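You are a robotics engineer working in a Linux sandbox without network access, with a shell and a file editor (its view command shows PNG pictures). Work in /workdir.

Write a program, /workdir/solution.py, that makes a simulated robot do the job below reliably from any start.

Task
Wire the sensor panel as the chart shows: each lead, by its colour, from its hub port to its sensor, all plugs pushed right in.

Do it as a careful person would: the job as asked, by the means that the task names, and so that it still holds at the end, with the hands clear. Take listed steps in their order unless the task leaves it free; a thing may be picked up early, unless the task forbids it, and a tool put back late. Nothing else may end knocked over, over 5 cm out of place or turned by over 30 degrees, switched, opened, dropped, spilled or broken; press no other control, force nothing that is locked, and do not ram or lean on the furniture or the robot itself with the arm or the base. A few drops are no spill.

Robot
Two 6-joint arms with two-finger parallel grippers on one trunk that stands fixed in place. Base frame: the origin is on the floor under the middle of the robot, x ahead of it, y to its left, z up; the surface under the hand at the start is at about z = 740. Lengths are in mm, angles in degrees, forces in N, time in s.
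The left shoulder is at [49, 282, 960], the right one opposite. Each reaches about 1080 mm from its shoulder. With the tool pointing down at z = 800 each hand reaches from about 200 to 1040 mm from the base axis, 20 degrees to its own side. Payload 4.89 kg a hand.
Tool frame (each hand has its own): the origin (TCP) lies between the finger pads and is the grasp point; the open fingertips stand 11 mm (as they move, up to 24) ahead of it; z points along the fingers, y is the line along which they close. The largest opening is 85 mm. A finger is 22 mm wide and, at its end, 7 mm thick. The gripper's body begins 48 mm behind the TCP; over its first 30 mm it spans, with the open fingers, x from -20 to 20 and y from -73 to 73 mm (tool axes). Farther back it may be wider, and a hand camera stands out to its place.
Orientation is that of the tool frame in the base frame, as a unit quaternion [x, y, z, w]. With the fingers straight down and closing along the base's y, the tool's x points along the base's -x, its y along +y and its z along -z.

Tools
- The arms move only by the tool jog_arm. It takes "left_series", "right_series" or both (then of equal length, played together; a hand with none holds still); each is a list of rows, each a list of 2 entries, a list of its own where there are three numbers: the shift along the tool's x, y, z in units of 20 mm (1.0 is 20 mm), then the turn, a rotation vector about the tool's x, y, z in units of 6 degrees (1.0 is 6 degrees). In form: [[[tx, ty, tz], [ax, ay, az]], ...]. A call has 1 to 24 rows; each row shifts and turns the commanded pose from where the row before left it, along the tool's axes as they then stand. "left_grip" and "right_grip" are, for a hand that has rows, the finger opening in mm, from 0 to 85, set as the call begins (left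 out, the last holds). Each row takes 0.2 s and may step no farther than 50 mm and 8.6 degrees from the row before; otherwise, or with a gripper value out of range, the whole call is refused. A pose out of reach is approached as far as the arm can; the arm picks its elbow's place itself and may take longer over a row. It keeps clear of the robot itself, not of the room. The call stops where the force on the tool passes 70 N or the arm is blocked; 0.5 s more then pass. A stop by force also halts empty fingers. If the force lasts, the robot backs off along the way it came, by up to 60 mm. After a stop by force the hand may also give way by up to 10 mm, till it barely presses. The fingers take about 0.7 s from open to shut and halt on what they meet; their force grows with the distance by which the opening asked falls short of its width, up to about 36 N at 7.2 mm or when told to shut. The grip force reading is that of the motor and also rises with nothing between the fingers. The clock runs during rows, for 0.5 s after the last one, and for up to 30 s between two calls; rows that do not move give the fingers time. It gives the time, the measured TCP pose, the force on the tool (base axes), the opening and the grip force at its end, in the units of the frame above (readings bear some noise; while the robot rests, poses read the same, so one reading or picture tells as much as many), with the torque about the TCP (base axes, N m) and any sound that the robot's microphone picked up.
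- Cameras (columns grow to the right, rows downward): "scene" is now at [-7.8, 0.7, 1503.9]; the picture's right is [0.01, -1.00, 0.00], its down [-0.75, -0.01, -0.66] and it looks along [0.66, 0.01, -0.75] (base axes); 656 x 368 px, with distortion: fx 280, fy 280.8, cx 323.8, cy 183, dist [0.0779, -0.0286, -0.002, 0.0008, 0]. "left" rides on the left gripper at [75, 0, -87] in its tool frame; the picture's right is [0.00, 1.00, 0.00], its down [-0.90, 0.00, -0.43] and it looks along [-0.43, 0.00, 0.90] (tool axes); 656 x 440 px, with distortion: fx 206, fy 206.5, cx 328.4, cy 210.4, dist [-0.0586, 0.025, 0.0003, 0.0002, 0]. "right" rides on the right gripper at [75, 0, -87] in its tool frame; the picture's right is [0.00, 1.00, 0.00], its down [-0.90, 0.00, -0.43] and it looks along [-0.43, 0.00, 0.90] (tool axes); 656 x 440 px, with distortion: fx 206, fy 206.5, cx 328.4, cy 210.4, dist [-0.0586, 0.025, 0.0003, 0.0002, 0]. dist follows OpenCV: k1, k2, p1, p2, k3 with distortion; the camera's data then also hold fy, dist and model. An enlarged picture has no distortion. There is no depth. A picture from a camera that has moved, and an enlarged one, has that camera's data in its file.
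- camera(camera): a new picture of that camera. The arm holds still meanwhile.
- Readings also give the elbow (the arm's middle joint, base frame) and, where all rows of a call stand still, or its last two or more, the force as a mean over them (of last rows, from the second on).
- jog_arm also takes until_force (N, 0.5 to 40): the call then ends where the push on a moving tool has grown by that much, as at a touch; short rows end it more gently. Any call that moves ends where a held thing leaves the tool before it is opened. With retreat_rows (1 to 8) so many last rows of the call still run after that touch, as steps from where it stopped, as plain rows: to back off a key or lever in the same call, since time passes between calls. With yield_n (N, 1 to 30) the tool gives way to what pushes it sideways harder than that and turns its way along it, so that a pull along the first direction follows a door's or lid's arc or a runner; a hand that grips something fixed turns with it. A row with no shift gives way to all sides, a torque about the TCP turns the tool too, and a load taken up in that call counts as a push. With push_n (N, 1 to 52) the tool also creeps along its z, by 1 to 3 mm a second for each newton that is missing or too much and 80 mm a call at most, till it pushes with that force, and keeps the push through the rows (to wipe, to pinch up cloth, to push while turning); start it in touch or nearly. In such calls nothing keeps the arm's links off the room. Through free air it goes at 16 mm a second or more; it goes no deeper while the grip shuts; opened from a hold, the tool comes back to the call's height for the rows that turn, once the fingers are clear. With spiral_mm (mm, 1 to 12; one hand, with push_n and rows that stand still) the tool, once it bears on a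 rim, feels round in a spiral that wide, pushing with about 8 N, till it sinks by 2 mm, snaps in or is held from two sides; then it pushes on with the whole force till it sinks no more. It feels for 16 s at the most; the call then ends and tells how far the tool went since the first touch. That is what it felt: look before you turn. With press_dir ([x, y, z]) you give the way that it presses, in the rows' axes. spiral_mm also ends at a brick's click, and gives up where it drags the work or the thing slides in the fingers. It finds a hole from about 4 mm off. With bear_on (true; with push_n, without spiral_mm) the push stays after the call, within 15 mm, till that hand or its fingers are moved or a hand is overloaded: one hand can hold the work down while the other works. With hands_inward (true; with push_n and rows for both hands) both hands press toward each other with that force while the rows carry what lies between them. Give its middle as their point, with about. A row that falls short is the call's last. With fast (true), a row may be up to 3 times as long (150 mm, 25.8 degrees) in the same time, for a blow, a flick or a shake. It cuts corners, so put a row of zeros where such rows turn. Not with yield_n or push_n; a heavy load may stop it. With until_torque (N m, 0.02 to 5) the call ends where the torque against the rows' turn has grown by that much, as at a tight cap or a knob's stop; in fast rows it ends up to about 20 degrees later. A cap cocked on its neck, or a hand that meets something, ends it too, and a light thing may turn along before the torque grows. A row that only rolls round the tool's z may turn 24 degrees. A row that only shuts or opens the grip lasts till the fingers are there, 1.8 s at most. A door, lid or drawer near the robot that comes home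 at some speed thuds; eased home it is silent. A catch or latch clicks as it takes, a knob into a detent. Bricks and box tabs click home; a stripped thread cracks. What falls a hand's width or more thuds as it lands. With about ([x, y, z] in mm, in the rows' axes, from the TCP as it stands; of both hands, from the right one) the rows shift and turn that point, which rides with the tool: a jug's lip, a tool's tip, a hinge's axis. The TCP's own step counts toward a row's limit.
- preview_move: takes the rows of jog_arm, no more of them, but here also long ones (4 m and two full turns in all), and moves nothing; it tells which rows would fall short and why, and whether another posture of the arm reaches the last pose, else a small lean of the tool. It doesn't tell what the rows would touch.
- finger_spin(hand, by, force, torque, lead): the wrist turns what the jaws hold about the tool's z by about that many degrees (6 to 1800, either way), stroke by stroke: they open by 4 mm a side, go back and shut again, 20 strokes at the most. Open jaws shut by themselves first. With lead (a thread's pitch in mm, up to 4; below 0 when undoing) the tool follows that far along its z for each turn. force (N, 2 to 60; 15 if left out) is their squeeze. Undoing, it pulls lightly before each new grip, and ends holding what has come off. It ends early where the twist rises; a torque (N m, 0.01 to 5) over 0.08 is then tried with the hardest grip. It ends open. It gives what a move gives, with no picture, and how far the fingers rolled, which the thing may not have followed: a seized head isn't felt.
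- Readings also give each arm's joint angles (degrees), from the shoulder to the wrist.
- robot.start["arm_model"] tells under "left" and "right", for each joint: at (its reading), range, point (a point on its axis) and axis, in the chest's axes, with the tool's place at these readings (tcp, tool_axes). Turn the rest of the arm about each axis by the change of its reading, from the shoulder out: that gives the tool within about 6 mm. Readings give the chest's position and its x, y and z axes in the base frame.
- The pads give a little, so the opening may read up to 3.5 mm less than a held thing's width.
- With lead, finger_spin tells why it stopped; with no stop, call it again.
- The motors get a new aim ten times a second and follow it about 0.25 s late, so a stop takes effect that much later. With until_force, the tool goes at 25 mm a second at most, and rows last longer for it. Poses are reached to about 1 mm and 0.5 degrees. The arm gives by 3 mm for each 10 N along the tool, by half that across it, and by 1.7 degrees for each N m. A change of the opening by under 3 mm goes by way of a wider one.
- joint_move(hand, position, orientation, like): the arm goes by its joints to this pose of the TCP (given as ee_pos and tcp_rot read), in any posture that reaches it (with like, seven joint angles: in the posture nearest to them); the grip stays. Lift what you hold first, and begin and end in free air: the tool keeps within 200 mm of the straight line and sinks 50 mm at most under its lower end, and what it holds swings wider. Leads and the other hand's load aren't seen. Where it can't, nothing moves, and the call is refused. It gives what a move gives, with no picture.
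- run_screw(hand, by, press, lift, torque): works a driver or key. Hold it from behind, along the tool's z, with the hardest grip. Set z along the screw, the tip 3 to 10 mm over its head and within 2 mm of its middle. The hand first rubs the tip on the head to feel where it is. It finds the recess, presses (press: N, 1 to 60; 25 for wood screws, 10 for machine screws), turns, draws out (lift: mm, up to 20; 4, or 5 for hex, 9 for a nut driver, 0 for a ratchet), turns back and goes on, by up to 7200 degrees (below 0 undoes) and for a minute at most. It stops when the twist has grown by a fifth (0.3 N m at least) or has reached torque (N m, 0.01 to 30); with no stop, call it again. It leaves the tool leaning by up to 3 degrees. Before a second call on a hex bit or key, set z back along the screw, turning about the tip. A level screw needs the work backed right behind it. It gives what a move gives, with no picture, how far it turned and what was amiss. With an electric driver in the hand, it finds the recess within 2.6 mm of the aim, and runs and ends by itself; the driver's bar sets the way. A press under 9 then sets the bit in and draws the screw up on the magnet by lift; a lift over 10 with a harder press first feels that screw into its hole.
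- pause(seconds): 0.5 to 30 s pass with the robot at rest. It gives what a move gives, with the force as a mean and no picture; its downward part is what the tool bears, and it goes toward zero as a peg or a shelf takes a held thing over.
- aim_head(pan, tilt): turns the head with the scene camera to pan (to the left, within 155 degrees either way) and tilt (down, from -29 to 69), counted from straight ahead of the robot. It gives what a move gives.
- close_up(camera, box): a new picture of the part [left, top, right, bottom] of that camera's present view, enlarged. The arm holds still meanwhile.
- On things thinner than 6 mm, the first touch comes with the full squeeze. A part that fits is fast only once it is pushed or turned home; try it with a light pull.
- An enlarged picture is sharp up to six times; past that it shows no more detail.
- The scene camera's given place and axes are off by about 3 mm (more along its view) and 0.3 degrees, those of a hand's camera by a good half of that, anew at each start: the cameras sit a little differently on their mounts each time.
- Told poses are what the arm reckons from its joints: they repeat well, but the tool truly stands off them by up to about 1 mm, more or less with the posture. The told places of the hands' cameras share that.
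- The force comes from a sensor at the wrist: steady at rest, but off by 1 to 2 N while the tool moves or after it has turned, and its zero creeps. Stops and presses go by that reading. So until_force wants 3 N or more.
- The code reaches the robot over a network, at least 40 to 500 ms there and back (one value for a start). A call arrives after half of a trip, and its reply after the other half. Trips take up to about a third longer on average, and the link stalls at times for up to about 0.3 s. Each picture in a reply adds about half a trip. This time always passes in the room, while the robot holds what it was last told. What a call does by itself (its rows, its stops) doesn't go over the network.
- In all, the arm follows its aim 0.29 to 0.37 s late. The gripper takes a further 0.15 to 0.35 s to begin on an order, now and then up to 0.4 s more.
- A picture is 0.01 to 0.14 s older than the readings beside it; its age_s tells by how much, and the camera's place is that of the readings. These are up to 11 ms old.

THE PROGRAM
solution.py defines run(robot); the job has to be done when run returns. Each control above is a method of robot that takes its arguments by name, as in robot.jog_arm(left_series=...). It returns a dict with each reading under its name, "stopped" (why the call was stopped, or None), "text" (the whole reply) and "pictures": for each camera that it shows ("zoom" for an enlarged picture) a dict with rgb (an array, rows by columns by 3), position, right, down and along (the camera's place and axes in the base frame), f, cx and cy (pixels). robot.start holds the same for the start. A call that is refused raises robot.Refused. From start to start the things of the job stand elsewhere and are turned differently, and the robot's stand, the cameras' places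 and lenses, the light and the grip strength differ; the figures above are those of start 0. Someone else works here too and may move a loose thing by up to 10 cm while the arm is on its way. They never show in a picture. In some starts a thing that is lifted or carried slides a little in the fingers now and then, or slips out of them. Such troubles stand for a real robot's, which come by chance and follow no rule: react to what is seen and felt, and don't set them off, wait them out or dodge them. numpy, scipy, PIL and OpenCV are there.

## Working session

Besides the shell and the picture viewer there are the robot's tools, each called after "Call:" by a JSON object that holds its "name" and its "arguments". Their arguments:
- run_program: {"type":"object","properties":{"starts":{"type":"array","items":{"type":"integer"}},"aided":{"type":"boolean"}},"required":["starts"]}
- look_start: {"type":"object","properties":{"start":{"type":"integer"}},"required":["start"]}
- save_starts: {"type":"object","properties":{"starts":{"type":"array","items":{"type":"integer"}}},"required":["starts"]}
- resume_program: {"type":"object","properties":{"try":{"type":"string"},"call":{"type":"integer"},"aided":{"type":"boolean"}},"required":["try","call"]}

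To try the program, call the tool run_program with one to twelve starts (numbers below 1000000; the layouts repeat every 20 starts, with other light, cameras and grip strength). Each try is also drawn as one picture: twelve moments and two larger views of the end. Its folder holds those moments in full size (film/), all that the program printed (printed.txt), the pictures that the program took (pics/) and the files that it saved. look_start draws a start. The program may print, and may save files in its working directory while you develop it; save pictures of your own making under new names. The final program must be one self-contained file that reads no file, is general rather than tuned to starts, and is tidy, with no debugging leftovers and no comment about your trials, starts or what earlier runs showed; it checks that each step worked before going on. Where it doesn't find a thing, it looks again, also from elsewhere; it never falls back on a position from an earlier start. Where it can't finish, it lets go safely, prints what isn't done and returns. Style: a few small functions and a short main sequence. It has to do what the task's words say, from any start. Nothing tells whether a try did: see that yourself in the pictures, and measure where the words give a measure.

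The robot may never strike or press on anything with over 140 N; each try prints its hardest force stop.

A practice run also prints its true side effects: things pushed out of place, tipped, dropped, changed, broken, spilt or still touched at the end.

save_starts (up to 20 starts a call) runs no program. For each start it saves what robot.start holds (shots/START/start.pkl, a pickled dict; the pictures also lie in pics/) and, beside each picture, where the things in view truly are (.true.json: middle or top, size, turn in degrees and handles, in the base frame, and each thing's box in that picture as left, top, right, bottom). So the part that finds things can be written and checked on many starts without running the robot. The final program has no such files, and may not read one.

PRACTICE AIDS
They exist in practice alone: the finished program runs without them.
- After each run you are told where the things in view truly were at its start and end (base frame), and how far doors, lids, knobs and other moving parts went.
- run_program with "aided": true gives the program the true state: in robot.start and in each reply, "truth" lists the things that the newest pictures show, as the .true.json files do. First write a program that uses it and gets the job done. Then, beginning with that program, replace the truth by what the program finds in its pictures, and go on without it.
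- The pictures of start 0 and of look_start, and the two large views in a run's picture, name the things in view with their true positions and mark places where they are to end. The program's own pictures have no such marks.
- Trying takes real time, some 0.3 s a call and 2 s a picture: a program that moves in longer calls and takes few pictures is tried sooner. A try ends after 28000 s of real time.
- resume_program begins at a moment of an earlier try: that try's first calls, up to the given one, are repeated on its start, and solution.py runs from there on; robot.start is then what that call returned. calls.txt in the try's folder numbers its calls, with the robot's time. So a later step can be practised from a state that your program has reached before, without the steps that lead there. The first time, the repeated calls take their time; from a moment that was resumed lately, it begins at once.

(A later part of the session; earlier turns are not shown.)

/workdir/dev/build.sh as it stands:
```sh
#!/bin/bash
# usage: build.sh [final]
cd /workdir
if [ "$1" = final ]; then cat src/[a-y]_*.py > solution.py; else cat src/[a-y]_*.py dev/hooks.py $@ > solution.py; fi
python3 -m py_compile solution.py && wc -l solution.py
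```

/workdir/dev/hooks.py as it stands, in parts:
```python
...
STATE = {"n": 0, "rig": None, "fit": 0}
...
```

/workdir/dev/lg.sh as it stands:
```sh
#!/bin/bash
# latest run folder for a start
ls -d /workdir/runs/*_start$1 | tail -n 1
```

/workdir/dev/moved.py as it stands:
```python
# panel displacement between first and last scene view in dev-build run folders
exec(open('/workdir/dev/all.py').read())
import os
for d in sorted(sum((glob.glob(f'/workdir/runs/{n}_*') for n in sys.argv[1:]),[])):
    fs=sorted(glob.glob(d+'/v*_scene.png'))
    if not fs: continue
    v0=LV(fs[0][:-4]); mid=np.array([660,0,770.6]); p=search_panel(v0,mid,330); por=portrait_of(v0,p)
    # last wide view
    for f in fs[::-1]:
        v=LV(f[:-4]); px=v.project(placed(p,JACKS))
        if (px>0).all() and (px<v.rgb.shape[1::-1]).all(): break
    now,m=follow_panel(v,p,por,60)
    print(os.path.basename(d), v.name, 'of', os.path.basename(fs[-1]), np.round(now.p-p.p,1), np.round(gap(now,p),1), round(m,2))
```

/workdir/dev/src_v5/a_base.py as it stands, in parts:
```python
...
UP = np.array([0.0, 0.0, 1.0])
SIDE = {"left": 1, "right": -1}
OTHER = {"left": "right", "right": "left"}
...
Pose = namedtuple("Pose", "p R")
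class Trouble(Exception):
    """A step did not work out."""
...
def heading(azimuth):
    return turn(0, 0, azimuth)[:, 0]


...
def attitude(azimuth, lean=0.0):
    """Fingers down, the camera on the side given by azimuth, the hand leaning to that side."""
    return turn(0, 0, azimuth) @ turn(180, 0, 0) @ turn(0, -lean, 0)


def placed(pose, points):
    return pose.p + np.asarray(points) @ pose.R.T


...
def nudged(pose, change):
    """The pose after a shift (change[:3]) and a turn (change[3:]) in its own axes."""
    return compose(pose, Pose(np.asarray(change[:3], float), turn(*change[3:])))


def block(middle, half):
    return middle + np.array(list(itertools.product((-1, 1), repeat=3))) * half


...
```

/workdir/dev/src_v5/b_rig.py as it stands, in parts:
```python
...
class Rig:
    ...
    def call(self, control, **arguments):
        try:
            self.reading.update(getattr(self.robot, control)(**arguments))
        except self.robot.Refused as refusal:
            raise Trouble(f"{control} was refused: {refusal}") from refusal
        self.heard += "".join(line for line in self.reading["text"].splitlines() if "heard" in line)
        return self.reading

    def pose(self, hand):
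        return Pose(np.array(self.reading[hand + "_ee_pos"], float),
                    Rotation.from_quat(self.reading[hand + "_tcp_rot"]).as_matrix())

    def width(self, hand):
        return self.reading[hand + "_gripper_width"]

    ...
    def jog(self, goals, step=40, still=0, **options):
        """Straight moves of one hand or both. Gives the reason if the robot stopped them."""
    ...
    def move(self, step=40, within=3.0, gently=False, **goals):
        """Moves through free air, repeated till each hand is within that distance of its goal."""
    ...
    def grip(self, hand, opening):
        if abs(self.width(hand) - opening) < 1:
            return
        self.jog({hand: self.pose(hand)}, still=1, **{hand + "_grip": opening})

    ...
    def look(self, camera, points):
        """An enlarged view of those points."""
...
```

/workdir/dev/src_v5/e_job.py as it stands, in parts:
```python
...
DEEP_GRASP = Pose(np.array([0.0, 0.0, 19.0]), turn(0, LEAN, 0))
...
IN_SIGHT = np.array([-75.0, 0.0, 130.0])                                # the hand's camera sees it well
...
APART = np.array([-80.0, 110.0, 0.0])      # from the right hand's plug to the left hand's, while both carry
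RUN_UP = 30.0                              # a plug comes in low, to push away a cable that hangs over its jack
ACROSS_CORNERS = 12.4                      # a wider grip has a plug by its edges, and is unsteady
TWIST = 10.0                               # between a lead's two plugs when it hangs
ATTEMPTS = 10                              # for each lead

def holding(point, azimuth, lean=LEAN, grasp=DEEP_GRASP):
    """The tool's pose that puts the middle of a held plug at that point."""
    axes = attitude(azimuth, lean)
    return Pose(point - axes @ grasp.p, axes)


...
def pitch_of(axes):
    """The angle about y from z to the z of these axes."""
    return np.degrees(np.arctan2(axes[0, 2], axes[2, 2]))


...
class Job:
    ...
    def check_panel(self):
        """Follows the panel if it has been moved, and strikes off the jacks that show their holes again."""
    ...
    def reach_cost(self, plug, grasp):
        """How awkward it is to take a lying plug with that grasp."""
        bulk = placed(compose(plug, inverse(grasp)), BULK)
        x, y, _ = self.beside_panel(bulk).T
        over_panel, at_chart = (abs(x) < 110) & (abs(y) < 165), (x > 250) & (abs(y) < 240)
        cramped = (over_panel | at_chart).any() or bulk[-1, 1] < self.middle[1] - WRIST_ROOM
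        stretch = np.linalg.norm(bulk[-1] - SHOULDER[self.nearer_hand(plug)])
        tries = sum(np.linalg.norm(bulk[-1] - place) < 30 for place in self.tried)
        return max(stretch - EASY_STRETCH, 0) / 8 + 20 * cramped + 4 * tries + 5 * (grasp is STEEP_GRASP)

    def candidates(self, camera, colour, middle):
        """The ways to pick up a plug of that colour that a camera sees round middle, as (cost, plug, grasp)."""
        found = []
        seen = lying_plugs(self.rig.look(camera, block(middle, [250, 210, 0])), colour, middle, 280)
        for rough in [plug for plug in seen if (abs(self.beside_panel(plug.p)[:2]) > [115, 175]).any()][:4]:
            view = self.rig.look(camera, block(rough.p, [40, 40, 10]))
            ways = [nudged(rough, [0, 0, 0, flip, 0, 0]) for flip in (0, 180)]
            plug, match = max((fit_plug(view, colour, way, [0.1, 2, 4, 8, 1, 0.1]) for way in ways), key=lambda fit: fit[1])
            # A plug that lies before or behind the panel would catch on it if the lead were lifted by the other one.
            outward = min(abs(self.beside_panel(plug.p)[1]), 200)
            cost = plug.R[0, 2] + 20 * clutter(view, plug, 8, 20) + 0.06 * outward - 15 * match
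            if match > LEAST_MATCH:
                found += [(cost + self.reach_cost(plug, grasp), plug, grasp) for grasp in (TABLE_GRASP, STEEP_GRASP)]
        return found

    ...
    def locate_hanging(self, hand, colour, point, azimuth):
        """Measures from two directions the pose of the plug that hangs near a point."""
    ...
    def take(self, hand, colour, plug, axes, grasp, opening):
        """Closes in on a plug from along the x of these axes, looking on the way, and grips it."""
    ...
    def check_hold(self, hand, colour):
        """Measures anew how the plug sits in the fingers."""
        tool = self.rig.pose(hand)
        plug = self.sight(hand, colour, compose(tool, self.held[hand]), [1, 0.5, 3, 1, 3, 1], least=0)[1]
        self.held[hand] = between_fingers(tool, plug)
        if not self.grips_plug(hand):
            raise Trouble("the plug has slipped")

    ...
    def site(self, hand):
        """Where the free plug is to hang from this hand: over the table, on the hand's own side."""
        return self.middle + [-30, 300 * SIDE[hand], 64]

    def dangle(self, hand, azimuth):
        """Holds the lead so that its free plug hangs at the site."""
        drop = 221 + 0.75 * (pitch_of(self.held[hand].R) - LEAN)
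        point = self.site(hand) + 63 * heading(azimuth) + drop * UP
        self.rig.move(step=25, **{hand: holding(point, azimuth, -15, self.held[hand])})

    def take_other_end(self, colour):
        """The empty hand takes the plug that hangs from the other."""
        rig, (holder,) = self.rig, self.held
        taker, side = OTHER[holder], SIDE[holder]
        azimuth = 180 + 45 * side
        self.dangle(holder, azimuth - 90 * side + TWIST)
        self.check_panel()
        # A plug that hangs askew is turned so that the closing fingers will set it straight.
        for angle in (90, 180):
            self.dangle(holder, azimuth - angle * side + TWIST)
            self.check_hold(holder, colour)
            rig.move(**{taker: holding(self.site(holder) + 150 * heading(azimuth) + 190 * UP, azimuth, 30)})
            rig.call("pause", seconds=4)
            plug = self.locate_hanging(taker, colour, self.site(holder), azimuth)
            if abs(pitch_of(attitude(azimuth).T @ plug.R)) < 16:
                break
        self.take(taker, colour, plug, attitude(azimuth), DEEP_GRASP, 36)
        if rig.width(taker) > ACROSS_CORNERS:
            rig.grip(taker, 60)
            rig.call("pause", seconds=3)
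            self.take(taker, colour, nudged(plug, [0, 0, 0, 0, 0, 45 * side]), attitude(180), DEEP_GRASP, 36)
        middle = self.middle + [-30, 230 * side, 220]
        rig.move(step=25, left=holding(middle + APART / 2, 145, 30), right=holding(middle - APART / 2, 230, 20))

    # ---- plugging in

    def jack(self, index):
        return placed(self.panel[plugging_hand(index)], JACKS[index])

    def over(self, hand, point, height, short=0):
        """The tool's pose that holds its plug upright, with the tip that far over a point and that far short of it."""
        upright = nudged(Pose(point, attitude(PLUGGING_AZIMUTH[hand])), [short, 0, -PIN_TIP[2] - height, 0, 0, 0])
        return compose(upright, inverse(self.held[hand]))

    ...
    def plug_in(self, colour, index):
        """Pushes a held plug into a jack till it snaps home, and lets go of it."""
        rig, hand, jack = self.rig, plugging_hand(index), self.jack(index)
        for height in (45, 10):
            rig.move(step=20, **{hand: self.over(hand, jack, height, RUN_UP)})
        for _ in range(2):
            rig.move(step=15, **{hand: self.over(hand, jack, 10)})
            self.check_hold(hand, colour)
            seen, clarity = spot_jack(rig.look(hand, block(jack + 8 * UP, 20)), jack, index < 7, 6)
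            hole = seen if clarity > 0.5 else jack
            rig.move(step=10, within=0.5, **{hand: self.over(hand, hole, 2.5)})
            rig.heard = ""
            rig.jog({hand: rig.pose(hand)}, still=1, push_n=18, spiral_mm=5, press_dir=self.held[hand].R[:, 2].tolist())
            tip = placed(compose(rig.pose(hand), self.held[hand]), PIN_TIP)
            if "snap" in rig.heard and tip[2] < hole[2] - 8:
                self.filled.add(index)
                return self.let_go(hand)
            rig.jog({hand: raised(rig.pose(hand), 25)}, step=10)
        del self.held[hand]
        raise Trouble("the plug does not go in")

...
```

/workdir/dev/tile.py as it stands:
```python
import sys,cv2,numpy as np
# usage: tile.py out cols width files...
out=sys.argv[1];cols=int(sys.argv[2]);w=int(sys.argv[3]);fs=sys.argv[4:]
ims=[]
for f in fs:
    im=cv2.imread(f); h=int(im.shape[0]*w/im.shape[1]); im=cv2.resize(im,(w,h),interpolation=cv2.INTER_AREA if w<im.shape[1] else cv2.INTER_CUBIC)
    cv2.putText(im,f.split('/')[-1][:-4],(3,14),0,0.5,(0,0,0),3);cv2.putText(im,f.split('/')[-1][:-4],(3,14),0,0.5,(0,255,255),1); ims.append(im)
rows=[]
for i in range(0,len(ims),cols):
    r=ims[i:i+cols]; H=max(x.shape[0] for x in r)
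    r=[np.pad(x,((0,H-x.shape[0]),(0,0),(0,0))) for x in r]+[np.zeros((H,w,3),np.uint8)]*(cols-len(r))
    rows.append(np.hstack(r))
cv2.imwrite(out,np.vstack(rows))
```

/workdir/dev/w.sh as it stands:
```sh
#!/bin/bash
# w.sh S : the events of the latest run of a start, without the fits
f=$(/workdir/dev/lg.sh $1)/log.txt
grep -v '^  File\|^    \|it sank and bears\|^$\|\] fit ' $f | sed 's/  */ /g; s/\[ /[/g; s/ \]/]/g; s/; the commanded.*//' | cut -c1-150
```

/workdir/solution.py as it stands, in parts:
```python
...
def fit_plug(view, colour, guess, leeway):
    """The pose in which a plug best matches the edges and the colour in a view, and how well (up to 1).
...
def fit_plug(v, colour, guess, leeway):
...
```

View /workdir/dev/t.png

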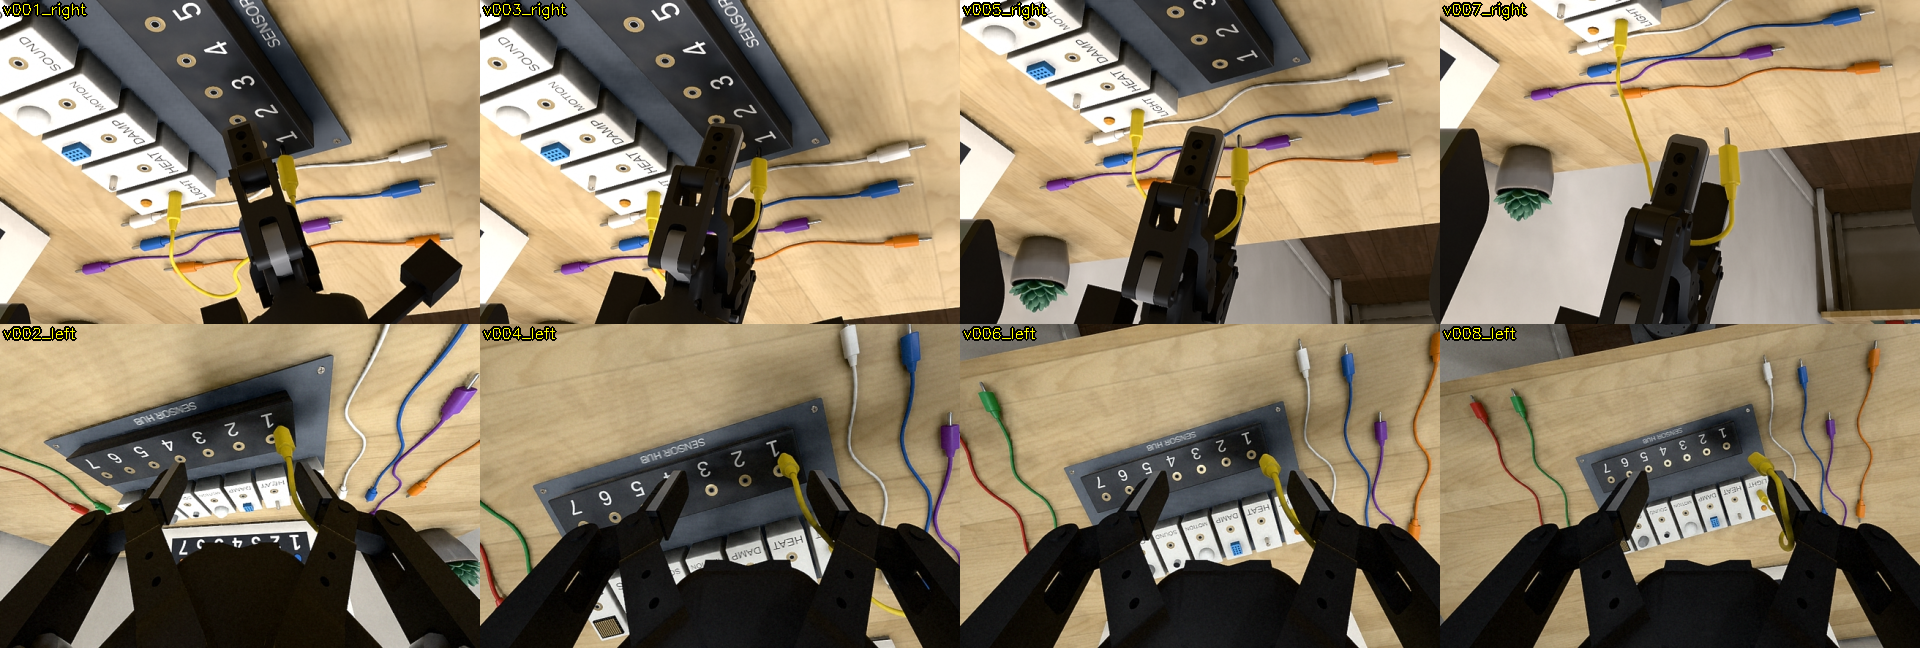

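```bash
cd /workdir && cat > dev/diag1.py <<'EOF'

def run(robot):
    job = Job(robot); rig = job.rig
    STATE["rig"] = rig
    tool = rig.pose("left")
    axes = attitude(330, 20)
    rig.move(right=Pose(tool.p - axes @ IN_SIGHT * 1.2 + 170 * UP + [0, -200, 0], attitude(260, 0)))
    rig.move(right=Pose(tool.p - axes @ IN_SIGHT * 1.2 + 100 * UP, axes))
    rig.grip("right", 85)
    def snap():
        print(rig.pose("left").p, rig.reading["left_contact_force"], rig.width("left"), rig.heard)
        rig.look("right", block(placed(rig.pose("left"), [0, 0, -15]), 45))
        rig.look("left", block(placed(rig.pose("left"), [0, 0, -15]), 35))
    snap()
    for w in (20, 50):
        rig.grip("left", w)
        snap()
    rig.jog({"left": nudged(rig.pose("left"), [0, 0, -60, 0, 0, 0])}, step=15, until_force=4)
    snap()
    rig.jog({"left": nudged(rig.pose("left"), [0, 0, -60, 0, 0, 0])}, step=15, until_force=4)
    snap()
EOF
dev/build.sh dev/diag1.py
```

```text
999 solution.py
```

Call:
{"name": "resume_program", "arguments": {"try": "031_start4", "call": 91}}

```text
start 4: the program ran to its end; ended at 179 s after 20 calls; force stops 0; side effects: sw yellow lead b is still touched; sw yellow lead is still touched; picture: runs/034_start4/film.png
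truly, at the start (base frame, mm): blue sensor lead middle [628.0, 283.0, 742.0]; blue sensor plug middle [489.0, 271.0, 745.0], turned 95.0 degrees; blue sensor plug middle [767.0, 295.0, 745.0], turned -85.0 degrees; yellow sensor lead middle [657.0, -177.0, 742.0]; yellow sensor plug middle [518.0, -168.0, 745.0], turned 86.0 degrees; yellow sensor plug middle [797.0, -187.0, 745.0], turned -94.0 degrees; white sensor lead middle [612.0, 228.0, 742.0]; white sensor plug middle [473.0, 213.0, 745.0], turned 96.0 degrees; white sensor plug middle [751.0, 244.0, 745.0], turned -84.0 degrees; red sensor lead middle [589.0, -267.0, 742.0]; red sensor plug middle [450.0, -282.0, 745.0], turned 96.0 degrees; red sensor plug middle [727.0, -252.0, 745.0], turned -84.0 degrees; purple sensor lead middle [723.0, 321.0, 742.0]; purple sensor plug middle [584.0, 313.0, 745.0], turned 94.0 degrees; purple sensor plug middle [863.0, 330.0, 745.0], turned -86.0 degrees; green sensor lead middle [591.0, -208.0, 742.0]
truly, at the end (base frame, mm): blue sensor lead middle [628.0, 283.0, 742.0]; blue sensor plug middle [489.0, 271.0, 745.0], turned 95.0 degrees; blue sensor plug middle [767.0, 295.0, 745.0], turned -85.0 degrees; yellow sensor lead middle [576.0, 152.0, 876.0]; yellow sensor plug middle [673.0, 170.0, 782.0], turned 151.0 degrees; yellow sensor plug middle [467.0, 136.0, 895.0], turned 50.0 degrees; white sensor lead middle [612.0, 228.0, 742.0]; white sensor plug middle [473.0, 213.0, 745.0], turned 96.0 degrees; white sensor plug middle [751.0, 244.0, 745.0], turned -84.0 degrees; red sensor lead middle [589.0, -267.0, 742.0]; red sensor plug middle [450.0, -282.0, 745.0], turned 96.0 degrees; red sensor plug middle [727.0, -252.0, 745.0], turned -84.0 degrees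; purple sensor lead middle [723.0, 321.0, 742.0]; purple sensor plug middle [584.0, 313.0, 745.0], turned 94.0 degrees; purple sensor plug middle [863.0, 330.0, 745.0], turned -86.0 degrees; green sensor lead middle [591.0, -208.0, 742.0]
[573.8  96.8 822.2] [-1.1, -1.1, -0.2] 0.9 
[573.8  96.8 822.2] [-1.2, -1.2, -0.6] 19.5 
[573.8  96.8 822.2] [-0.7, -1.0, -0.5] 49.6 
[534.7 103.2 866.6] [0.0, -0.3, 0.1] 49.6 
[495.6 110.8 910.5] [2.0, 0.4, -2.1] 49.6
```

```bash
cd /workdir && d=$(dev/lg.sh 4); python3 dev/tile.py dev/t.png 5 400 $d/v00[13579]_right.png $d/v00[2468]_left.png $d/v010_left.png
```

```text
(no output)
```

View /workdir/dev/t.png

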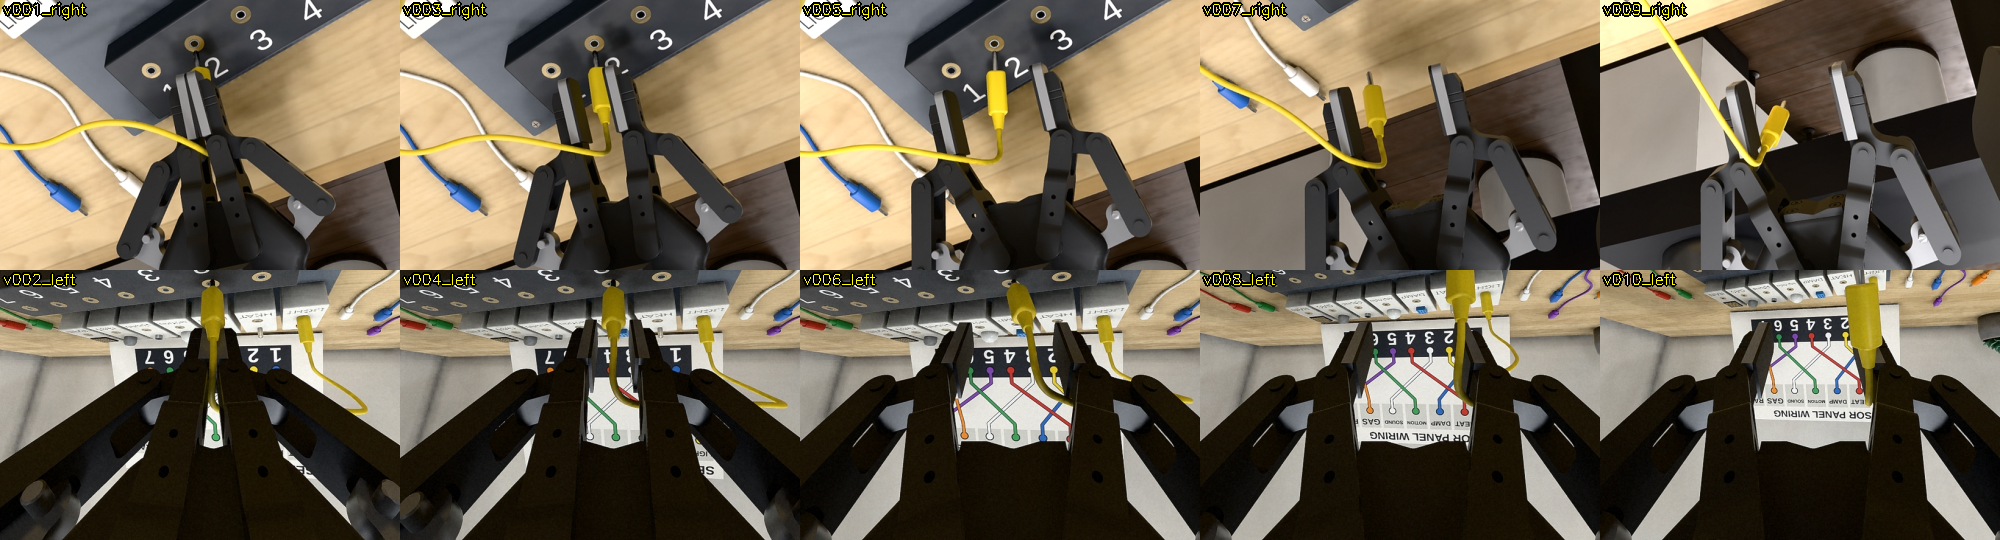

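```bash
cd /workdir && cat > dev/s3.py <<'EOF'
import sys,re,glob,numpy as np
np.set_printoptions(precision=2,suppress=True)
for d in sys.argv[1:]:
    J={'R':[],'L':[]};T={'R':[],'L':[]};h=None;fail=0
    for f in glob.glob(f'/workdir/runs/{d}*/log.txt'):
      for l in open(f):
        m=re.search(r'> plug_in \w+ (\d+)',l)
        if m: h='L' if int(m[1])<7 else 'R'
        elif '> ' in l and 'plug_in' not in l: h=None
        m=re.search(r'\] jack \[(.*?)\] (\S+)',l)
        if m and h: J[h].append([*map(float,m[1].split()[:2]),float(m[2])])
        m=re.search(r'\] tip \[(.*?)\]',l)
        if m and h:
            if 'snap' in l: T[h].append([*map(float,m[1].split())])
            else: fail+=1
    for h in 'RL': print(d,h,'jack',np.median(J[h],0),'sd',np.std(J[h],0),'tip',np.median(T[h],0),'sd',np.std(T[h],0),'n',len(T[h]),'fails',fail)
EOF
python3 dev/s3.py 022_start4 031_start4/../031_start4/ 027_start40 031_start40 027_start5/ 031_start5/ 027_start58 031_start58 020 2>&1 | cut -c1-150
```

```text
numpy/_core/fromnumeric.py:3860: RuntimeWarning: Mean o
  return _methods._mean(a, axis=axis, dtype=dtype,
numpy/_core/_methods.py:144: RuntimeWarning: invalid va
  ret = ret.dtype.type(ret / rcount)
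numpy/_core/_methods.py:222: RuntimeWarning: Degrees of
  ret = _var(a, axis=axis, dtype=dtype, out=out, ddof=ddof,
numpy/_core/_methods.py:180: RuntimeWarning: invalid va
  arrmean = um.true_divide(arrmean, div, out=arrmean,
numpy/_core/_methods.py:214: RuntimeWarning: invalid va
  ret = ret.dtype.type(ret / rcount)
022_start4 R jack [-0.7   0.    1.03] sd [0.32 0.17 0.05] tip [ -0.15   0.15 -14.25] sd [0.37 0.82 0.24] n 10 fails 0
022_start4 L jack [0.4  0.   1.94] sd [0.38 0.09 0.18] tip [ -0.6  -1.5 -14.7] sd [1.77 0.28 0.32] n 7 fails 0
031_start4/../031_start4/ R jack nan sd nan tip nan sd nan n 0 fails 0
031_start4/../031_start4/ L jack nan sd nan tip nan sd nan n 0 fails 0
027_start40 R jack [-0.2   0.3   1.34] sd [0.5  0.23 0.07] tip [  0.35   0.65 -14.55] sd [0.47 0.57 0.32] n 10 fails 0
027_start40 L jack [-0.1  -0.05  1.56] sd [0.57 0.42 0.16] tip [ -0.1   0.1 -14.2] sd [0.77 0.52 0.2 ] n 7 fails 0
031_start40 R jack [0.   0.9  1.14] sd [0.17 0.28 0.09] tip [  0.1   0.7 -14.2] sd [1.04 1.94 0.95] n 11 fails 4
031_start40 L jack [ 0.6  -0.2   1.35] sd [0.86 0.57 0.2 ] tip [ -0.3   0.7 -14.4] sd [0.95 0.33 0.23] n 6 fails 4
027_start5/ R jack nan sd nan tip nan sd nan n 0 fails 0
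027_start5/ L jack nan sd nan tip nan sd nan n 0 fails 0
031_start5/ R jack nan sd nan tip nan sd nan n 0 fails 0
031_start5/ L jack nan sd nan tip nan sd nan n 0 fails 0
027_start58 R jack [0.1  0.4  1.08] sd [0.09 0.18 0.06] tip [  0.35   0.15 -14.2 ] sd [0.3  0.73 0.37] n 10 fails 0
027_start58 L jack [ 0.   -0.1   1.66] sd [0.41 0.07 0.07] tip [ -0.9  -0.6 -14.4] sd [0.7  0.15 0.63] n 7 fails 0
031_start58 R jack [0.2  0.5  0.94] sd [0.22 0.2  0.04] tip [  0.25   0.5  -14.1 ] sd [0.4  0.86 0.65] n 10 fails 0
031_start58 L jack [-0.4  -0.1   1.54] sd [0.25 0.1  0.18] tip [ -0.5   0.3 -14.3] sd [1.12 0.3  0.29] n 7 fails 0
020 R jack [0.1  0.4  1.06] sd [0.48 0.4  0.26] tip [  0.45   0.35 -14.5 ] sd [0.67 1.14 0.81] n 66 fails 18
020 L jack [0.1  0.1  1.62] sd [0.46 0.39 0.16] tip [  0.3  -0.2 -14.7] sd [0.87 0.54 0.5 ] n 63 fails 18
```

```bash
cd /workdir && python3 - <<'EOF'
f='src/e_job.py'; s=open(f).read()
def rep(a,b):
    global s
    assert s.count(a)==1,a
    s=s.replace(a,b)
rep("for height in (45, 10):","for height in (45, 8):")
rep("self.over(hand, jack, 10)","self.over(hand, jack, 16)")
rep("+ 4 * tries +","+ 6 * tries +")
rep("ATTEMPTS = 10 ","ATTEMPTS = 16 ")
old=s[s.index('    def take_other_end(self, colour):'):s.index('    # ---- plugging in')]
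new='''    def take_hanging(self, hand, colour, point, azimuth):
        """Grips the plug that hangs near a point, and tells whether that gave a good hold."""
        rig = self.rig
        rig.move(**{hand: holding(point + 150 * heading(azimuth) + 190 * UP, azimuth, 30)})
        rig.call("pause", seconds=4)
        plug = self.locate_hanging(hand, colour, point, azimuth)
        # The closing fingers set a plug straight that leans sideways, but not one that leans along them.
        if abs(pitch_of(attitude(azimuth).T @ plug.R)) < 18:
            self.take(hand, colour, plug, attitude(azimuth), DEEP_GRASP, 36)
            if rig.width(hand) < ACROSS_CORNERS:
                return True
            del self.held[hand]
            rig.grip(hand, 85)
            rig.move(step=15, **{hand: nudged(rig.pose(hand), [40, 0, -90, 0, 0, 0])})
        return False

    def take_other_end(self, colour):
        """The empty hand takes the plug that hangs from the other, which turns the lead to suit it."""
        (holder,) = self.held
        side = SIDE[holder]
        azimuth = 180 + 45 * side
        self.dangle(holder, azimuth - 90 * side + TWIST)
        self.check_panel()
        for angle in (90, 180, 135):
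            self.dangle(holder, azimuth - angle * side + TWIST)
            self.check_hold(holder, colour)
            if self.take_hanging(OTHER[holder], colour, self.site(holder), azimuth):
                middle = self.middle + [-30, 230 * side, 220]
                return self.rig.move(step=25, left=holding(middle + APART / 2, 145, 30),
                                     right=holding(middle - APART / 2, 230, 20))
        raise Trouble("the hanging plug gives no good hold")

'''
rep(old,new)
rep("ACROSS_CORNERS = 12.4 ","ACROSS_CORNERS = 12.5 ")
open(f,'w').write(s)
EOF
dev/build.sh dev/inject.py
```

```text
1011 solution.py
```

Call:
{"name": "run_program", "arguments": {"starts": [40,58,7]}}

```text
start 40: the program ran to its end; ended at 2620 s after 1570 calls; force stops 0; side effects: none; picture: runs/035_start40/film.png
truly, at the start (base frame, mm): blue sensor lead middle [625.0, 179.0, 742.0]; blue sensor plug middle [486.0, 180.0, 745.0], turned 90.0 degrees; blue sensor plug middle [765.0, 179.0, 745.0], turned -90.0 degrees; yellow sensor lead middle [631.0, -279.0, 742.0]; yellow sensor plug middle [491.0, -273.0, 745.0], turned 87.0 degrees; yellow sensor plug middle [770.0, -286.0, 745.0], turned -93.0 degrees; white sensor lead middle [631.0, 138.0, 742.0]; white sensor plug middle [492.0, 147.0, 745.0], turned 86.0 degrees; white sensor plug middle [770.0, 129.0, 745.0], turned -94.0 degrees; red sensor lead middle [657.0, -414.0, 742.0]; red sensor plug middle [523.0, -376.0, 745.0], turned 74.0 degrees; red sensor plug middle [792.0, -451.0, 745.0], turned -106.0 degrees; purple sensor lead middle [728.0, 245.0, 742.0]; purple sensor plug middle [593.0, 212.0, 745.0], turned 104.0 degrees; purple sensor plug middle [864.0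, 278.0, 745.0], turned -76.0 degrees; green sensor lead middle [694.0, -357.0, 742.0]
truly, at the end (base frame, mm): blue sensor lead middle [652.0, -10.0, 854.0]; blue sensor plug middle [602.0, 26.0, 782.0], turned 10.0 degrees; blue sensor plug middle [695.0, -37.0, 782.0], turned -98.0 degrees; yellow sensor lead middle [655.0, 39.0, 820.0]; yellow sensor plug middle [700.0, 53.0, 782.0], turned 150.0 degrees; yellow sensor plug middle [600.0, -8.0, 782.0], turned -11.0 degrees; white sensor lead middle [665.0, -82.0, 845.0]; white sensor plug middle [598.0, -42.0, 782.0], turned 80.0 degrees; white sensor plug middle [689.0, -127.0, 782.0], turned -125.0 degrees; red sensor lead middle [647.0, -18.0, 815.0]; red sensor plug middle [697.0, 8.0, 782.0], turned 152.0 degrees; red sensor plug middle [596.0, -76.0, 782.0], turned -27.0 degrees; purple sensor lead middle [651.0, -168.0, 831.0]; purple sensor plug middle [594.0, -110.0, 782.0], turned -11.0 degrees; purple sensor plug middle [684.0, -217.0, 782.0], turned 129.0 degrees; green sensor lead middle [645.0, -112.0, 830.0]
The yellow lead: induced carryL
The red lead: induced afterL
The blue lead: induced lift
The green lead: induced afterL
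The white lead: induced carryR
The orange lead: induced dangle
The purple lead: induced hubL
The purple lead: a hand cannot get where it is to go
The purple lead: the hanging plug gives no good hold
The purple lead: the hanging plug gives no good hold
The purple lead: the plug is not where it was
The purple lead: the hanging plug gives no good hold
The purple lead: the hanging plug gives no good hold
The purple lead: the hanging plug gives no good hold
The purple lead: the plug is not where it was
The purple lead: the plug does not go in
The purple lead: the plug does not go in
The purple lead: the hanging plug gives no good hold
The purple lead: the plug is not where it was
The purple lead: the hanging plug gives no good hold
The purple lead: the hanging plug gives no good hold
The purple lead: the hanging plug gives no good hold
All seven leads are plugged in.

start 58: the program ran to its end; ended at 1366 s after 874 calls; force stops 0; side effects: none; picture: runs/035_start58/film.png
truly, at the start (base frame, mm): blue sensor lead middle [851.0, 253.0, 742.0]; blue sensor plug middle [712.0, 262.0, 745.0], turned 86.0 degrees; blue sensor plug middle [990.0, 245.0, 745.0], turned -94.0 degrees; yellow sensor lead middle [741.0, -171.0, 742.0]; yellow sensor plug middle [602.0, -161.0, 745.0], turned 86.0 degrees; yellow sensor plug middle [880.0, -182.0, 745.0], turned -94.0 degrees; white sensor lead middle [773.0, 284.0, 743.0]; white sensor plug middle [631.0, 294.0, 745.0], turned 81.0 degrees; white sensor plug middle [907.0, 250.0, 745.0], turned -99.0 degrees; red sensor lead middle [763.0, -309.0, 742.0]; red sensor plug middle [633.0, -257.0, 745.0], turned 68.0 degrees; red sensor plug middle [892.0, -361.0, 745.0], turned -112.0 degrees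; purple sensor lead middle [732.0, 337.0, 742.0]; purple sensor plug middle [592.0, 341.0, 745.0], turned 88.0 degrees; purple sensor plug middle [871.0, 333.0, 745.0], turned -92.0 degrees; green sensor lead middle [805.0, -243.0, 742.0]
truly, at the end (base frame, mm): blue sensor lead middle [709.0, 108.0, 806.0]; blue sensor plug middle [770.0, 83.0, 782.0], turned -98.0 degrees; blue sensor plug middle [677.0, 144.0, 782.0], turned 161.0 degrees; yellow sensor lead middle [721.0, 126.0, 807.0]; yellow sensor plug middle [775.0, 172.0, 782.0], turned -106.0 degrees; yellow sensor plug middle [675.0, 110.0, 782.0], turned -9.0 degrees; white sensor lead middle [710.0, 34.0, 807.0]; white sensor plug middle [674.0, 77.0, 782.0], turned -9.0 degrees; white sensor plug middle [766.0, -7.0, 782.0], turned -105.0 degrees; red sensor lead middle [730.0, 97.0, 821.0]; red sensor plug middle [772.0, 128.0, 782.0], turned 61.0 degrees; red sensor plug middle [672.0, 43.0, 782.0], turned -10.0 degrees; purple sensor lead middle [708.0, -52.0, 845.0]; purple sensor plug middle [670.0, 8.0, 782.0], turned -9.0 degrees; purple sensor plug middle [761.0, -97.0, 782.0], turned -120.0 degrees; green sensor lead middle [723.0, 15.0, 809.0]
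The yellow lead: induced carryR
The red lead: induced dangle
The blue lead: induced hubL
The green lead: induced carryL
The white lead: induced afterL
The orange lead: induced lift
The purple lead: induced afterL
All seven leads are plugged in.

start 7: the program ran to its end; ended at 2725 s after 1236 calls; force stops 0; side effects: none; picture: runs/035_start7/film.png
truly, at the start (base frame, mm): blue sensor lead middle [570.0, 241.0, 742.0]; blue sensor plug middle [431.0, 245.0, 745.0], turned 88.0 degrees; blue sensor plug middle [710.0, 237.0, 745.0], turned -92.0 degrees; yellow sensor lead middle [573.0, -215.0, 742.0]; yellow sensor plug middle [433.0, -214.0, 745.0], turned 89.0 degrees; yellow sensor plug middle [712.0, -217.0, 745.0], turned -91.0 degrees; white sensor lead middle [568.0, 191.0, 742.0]; white sensor plug middle [429.0, 190.0, 745.0], turned 90.0 degrees; white sensor plug middle [708.0, 191.0, 745.0], turned -90.0 degrees; red sensor lead middle [589.0, -362.0, 742.0]; red sensor plug middle [459.0, -312.0, 745.0], turned 69.0 degrees; red sensor plug middle [720.0, -411.0, 745.0], turned -111.0 degrees; purple sensor lead middle [662.0, 290.0, 742.0]; purple sensor plug middle [525.0, 270.0, 745.0], turned 99.0 degrees; purple sensor plug middle [800.0, 311.0, 745.0], turned -81.0 degrees; green sensor lead middle [616.0, -277.0, 742.0]
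truly, at the end (base frame, mm): blue sensor lead middle [571.0, 42.0, 837.0]; blue sensor plug middle [548.0, 92.0, 782.0], turned 5.0 degrees; blue sensor plug middle [638.0, 26.0, 782.0], turned -119.0 degrees; yellow sensor lead middle [591.0, 77.0, 806.0]; yellow sensor plug middle [647.0, 116.0, 782.0], turned -117.0 degrees; yellow sensor plug middle [545.0, 58.0, 782.0], turned -8.0 degrees; white sensor lead middle [570.0, -20.0, 813.0]; white sensor plug middle [542.0, 24.0, 782.0], turned -7.0 degrees; white sensor plug middle [630.0, -64.0, 782.0], turned -120.0 degrees; red sensor lead middle [599.0, 42.0, 817.0]; red sensor plug middle [643.0, 71.0, 782.0], turned 63.0 degrees; red sensor plug middle [539.0, -10.0, 782.0], turned -9.0 degrees; purple sensor lead middle [587.0, -93.0, 830.0]; purple sensor plug middle [535.0, -44.0, 782.0], turned 170.0 degrees; purple sensor plug middle [622.0, -153.0, 782.0], turned -31.0 degrees; green sensor lead middle [588.0, -33.0, 817.0]
The yellow lead: induced carryR
The red lead: induced dangle
The blue lead: induced hubL
The green lead: induced carryL
The white lead: induced afterL
The orange lead: induced lift
The purple lead: induced afterL
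The purple lead: the hanging plug gives no good hold
The purple lead: the hanging plug gives no good hold
The purple lead: the hanging plug gives no good hold
The purple lead: the hanging plug gives no good hold
The purple lead: the hanging plug gives no good hold
The purple lead: the hanging plug gives no good hold
The purple lead: the hanging plug gives no good hold
All seven leads are plugged in.
```

```bash
cd /workdir; python3 dev/moved.py 035; for s in 7 40; do echo == $s; dev/w.sh $s | awk '/wire purple/{f=1} f' | grep 'located\|width\|TROUBLE\|lay_down\|unplug\|tip' | sed 's/^\[[0-9]*s c[0-9]* //' | cut -c1-80 | head -56; done
```

```text
035_start40 v428_scene of v428_scene.png [0. 0. 0.] [0. 0.] 0.79
035_start58 v231_scene of v231_scene.png [0. 0. 0.] [0. 0.] 0.78
035_start7 v334_scene of v334_scene.png [0. 0. 0.] [0. 0.] 0.79
== 7
p200] width 10.9 30.7
p205] located [-10.9 -0.1 -2.1] [-0. 0.1 -1.] pitch -2
p207] width 11.2 31.2
p209] tip [0.1 -0.6 -15.3] [0.8 0. 1.9] heard: snap
p209] width 0.0 24.7
p209] TROUBLE induced afterL
p211] > unplug 13
p211] width 10.9 31.2
p216] located [-46.9 -11.4 11.1] [0.2 -0.5 -0.8] pitch -31
p219] located [12.1 -44. 10.8] [0.4 0.1 -0.9] pitch -16
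p221] width 12.5 31.0
p224] located [-19.7 -42.3 11.3] [0.4 -0.3 -0.9] pitch -29
p224] TROUBLE the hanging plug gives no good hold
p229] located [-47.2 -17.4 11.] [0.1 -0.6 -0.8] pitch -32
p232] located [10.4 -41.4 10.9] [0.5 0.1 -0.9] pitch -17
p234] width 12.7 30.8
p237] located [-18.6 -40.7 10.] [0.4 -0.3 -0.9] pitch -30
p237] TROUBLE the hanging plug gives no good hold
p242] located [-45.9 -17.8 8.9] [0.1 -0.6 -0.8] pitch -32
p245] located [11.9 -42.4 9.2] [0.5 0.1 -0.9] pitch -18
p247] width 12.5 30.3
p250] located [-19.2 -41.9 8.2] [0.4 -0.3 -0.9] pitch -30
p250] TROUBLE the hanging plug gives no good hold
p250] > lay_down right
p259] width 12.7 30.7
p264] located [-41.1 -9.9 36.2] [0. -0.5 -0.9] pitch -20
p267] located [8.2 -40.5 33.3] [0.4 0. -0.9] pitch -18
p269] width 12.7 30.7
p272] located [-17.3 -39.5 31.] [0.4 -0.3 -0.9] pitch -30
p272] TROUBLE the hanging plug gives no good hold
p277] located [-46.3 -15.7 29.] [0.2 -0.6 -0.8] pitch -35
p280] located [9. -39.1 27.2] [0.5 0. -0.9] pitch -21
p283] located [-15.9 -38.1 24.7] [0.4 -0.3 -0.9] pitch -29
p283] TROUBLE the hanging plug gives no good hold
p288] located [-44.1 -14.6 24.3] [0.2 -0.6 -0.8] pitch -37
p291] located [6.8 -37.5 23.5] [0.5 0. -0.9] pitch -20
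p294] located [-16. -37.3 20.9] [0.4 -0.3 -0.9] pitch -30
p294] TROUBLE the hanging plug gives no good hold
p299] located [-44.1 -14.9 19.7] [0.2 -0.6 -0.8] pitch -35
p302] located [7.3 -36.8 19.3] [0.5 0. -0.9] pitch -20
p305] located [-16.1 -37.3 17.8] [0.4 -0.3 -0.9] pitch -30
p305] TROUBLE the hanging plug gives no good hold
p305] > lay_down right
p314] width 12.7 31.0
p319] located [-44.8 -16.4 24.4] [0.3 -0.3 -0.9] pitch -26
p322] located [16.3 -44.6 24.9] [0.3 0.3 -0.9] pitch -1
p324] width 11.2 31.0
p326] tip [0.3 0.6 -9.1] [-5.5 3.4 0.3] 
p328] tip [4.4 6.8 -15.9] [-4.8 4.8 0.] heard: snap
p330] tip [-0.6 -0.8 -14.8] [1.2 -0.4 1.6] heard: snap
== 40
p204] width 11.1 40.8
p209] located [-11.3 -1.6 -2.6] [-0. 0. -1.] pitch -1
p211] width 10.8 39.9
p213] tip [-0. -0.7 -14.2] [-1. -1. 0.] heard: snap
p213] width 10.8 41.3
p213] TROUBLE induced hubL
p213] TROUBLE a hand cannot get where it is to go
p215] > unplug 13
p215] width 11.1 40.6
p220] located [-48. -16.8 6.9] [0.4 -0.7 -0.6] pitch -54
p223] located [14. -45.4 7.1] [0.6 0.2 -0.8] pitch -24
p226] located [-23.2 -40.4 14.1] [0.1 0.9 -0.4] pitch 53
p226] TROUBLE the hanging plug gives no good hold
p231] located [-50.6 -18.1 9.1] [0.4 -0.7 -0.6] pitch -55
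p234] located [16.7 -46.6 6.7] [0.6 0.2 -0.8] pitch -23
p237] located [-23.9 -42.8 13.9] [0.1 0.9 -0.5] pitch 50
p237] TROUBLE the hanging plug gives no good hold
p237] > lay_down right
p246] width 11.9 41.0
p251] located [-36.2 -18.8 28.4] [0.2 -0.7 -0.6] pitch -47
p254] located [12.6 -44.9 29.2] [0.7 0. -0.8] pitch -31
p256] TROUBLE the plug is not where it was
p261] located [-33.8 -33.6 21.2] [0.4 -0.8 -0.5] pitch -60
p264] located [11.5 -42.8 25.6] [0.7 0. -0.8] pitch -31
p267] located [-23.4 -37.5 30.4] [-0.4 0.8 -0.3] pitch 70
p267] TROUBLE the hanging plug gives no good hold
p272] located [-32.7 -28.8 16.9] [0.4 -0.8 -0.5] pitch -58
p275] located [10.4 -42.5 19.1] [0.7 0. -0.8] pitch -31
p278] located [-18.9 -40.4 17.2] [0.6 -0.6 -0.6] pitch -52
p278] TROUBLE the hanging plug gives no good hold
p283] located [-30.2 -28.8 10.5] [0.4 -0.7 -0.5] pitch -57
p286] located [11.2 -41.5 16.8] [0.7 0. -0.8] pitch -30
p289] located [-17.5 -38.6 23.4] [-0.7 0.7 -0.] pitch 88
p289] TROUBLE the hanging plug gives no good hold
p289] > lay_down right
p298] width 12.4 41.2
p303] TROUBLE the plug is not where it was
p308] located [-54.6 -6.8 30.1] [-0.4 0.8 0.4] pitch 114
p311] located [12.4 -43.2 20.8] [0.5 0.4 -0.7] pitch -6
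p313] width 12.4 40.5
p315] tip [0.5 -0.1 -8.1] [-0.5 2.1 -0.2] 
p317] tip [0.7 0.3 -7.8] [-1.3 2.5 0.5] 
p317] TROUBLE the plug does not go in
p322] located [-25.3 29.8 -7.2] [-0.6 -0.1 -0.8] pitch 28
p325] located [27.4 22.8 -5.5] [-0.1 0.6 -0.8] pitch -20
p328] located [8.2 36.3 -6.2] [-0.5 0.3 -0.8] pitch 7
p330] width 11.9 40.5
p332] tip [-0.7 -1.3 -13.7] [0.1 1.3 1.3] heard: snap
p334] tip [5.2 -0.3 -10.7] [-1.4 -0.4 2.6] 
p336] tip [-3.8 -2.2 -15.] [0. -1.1 1.1] 
p336] TROUBLE the plug does not go in
p338] > unplug 13
p338] width 11.9 41.7
p343] located [-48.3 -22.4 13.5] [0.4 -0.7 -0.6] pitch -55
p346] located [18.2 -48.1 12.6] [0.6 0.2 -0.7] pitch -24
p349] located [-22.5 -44.4 19.3] [0.2 0.8 -0.6] pitch 34
```

```bash
cd /workdir && python3 - <<'EOF'
f='src/e_job.py'; s=open(f).read()
a="if abs(pitch_of(attitude(azimuth).T @ plug.R)) < 18:"
assert s.count(a)==1
s=s.replace(a,"if -24 < pitch_of(attitude(azimuth).T @ plug.R) < 18:")
open(f,'w').write(s)
EOF
cp -r src dev/src_v6; dev/build.sh final; python3 -m pyflakes solution.py 2>&1 | head; awk 'length>120{print FILENAME": "FNR": "length}' solution.py; python3 - <<'EOF'
import re,ast
s=open('/workdir/solution.py').read()
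t=ast.parse(s)
names=[n.name for n in ast.walk(t) if isinstance(n,(ast.FunctionDef,ast.ClassDef))]+[x.id for n in t.body if isinstance(n,ast.Assign) for x in n.targets if isinstance(x,ast.Name)]
print([n for n in names if len(re.findall(r'\b'+n+r'\b',s))<2])
print([ (n.name,n.end_lineno-n.lineno+1) for n in ast.walk(t) if isinstance(n,ast.FunctionDef) and n.end_lineno-n.lineno>19])
EOF
```

```text
897 solution.py
python3.13: No module named pyflakes
solution.py: 599: 124
[]
[('fit_plug', 22), ('pick', 24)]
```

```bash
cd /workdir && python3 - <<'EOF'
f='src/e_job.py'; s=open(f).read()
a='''            ways = [nudged(rough, [0, 0, 0, flip, 0, 0]) for flip in (0, 180)]
            plug, match = max((fit_plug(view, colour, way, [0.1, 2, 4, 8, 1, 0.1]) for way in ways), key=lambda fit: fit[1])
'''
b='''            ways = [nudged(rough, [0, 0, 0, flip, 0, 0]) for flip in (0, 180)]
            fits = [fit_plug(view, colour, way, [0.1, 2, 4, 8, 1, 0.1]) for way in ways]
            plug, match = max(fits, key=lambda fit: fit[1])
'''
assert s.count(a)==1
open(f,'w').write(s.replace(a,b))
EOF
cp src/e_job.py dev/src_v6/; dev/build.sh final; md5sum solution.py
```

```text
898 solution.py
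f602b945cfd6b75ba9d1fa44752b8079  solution.py
```

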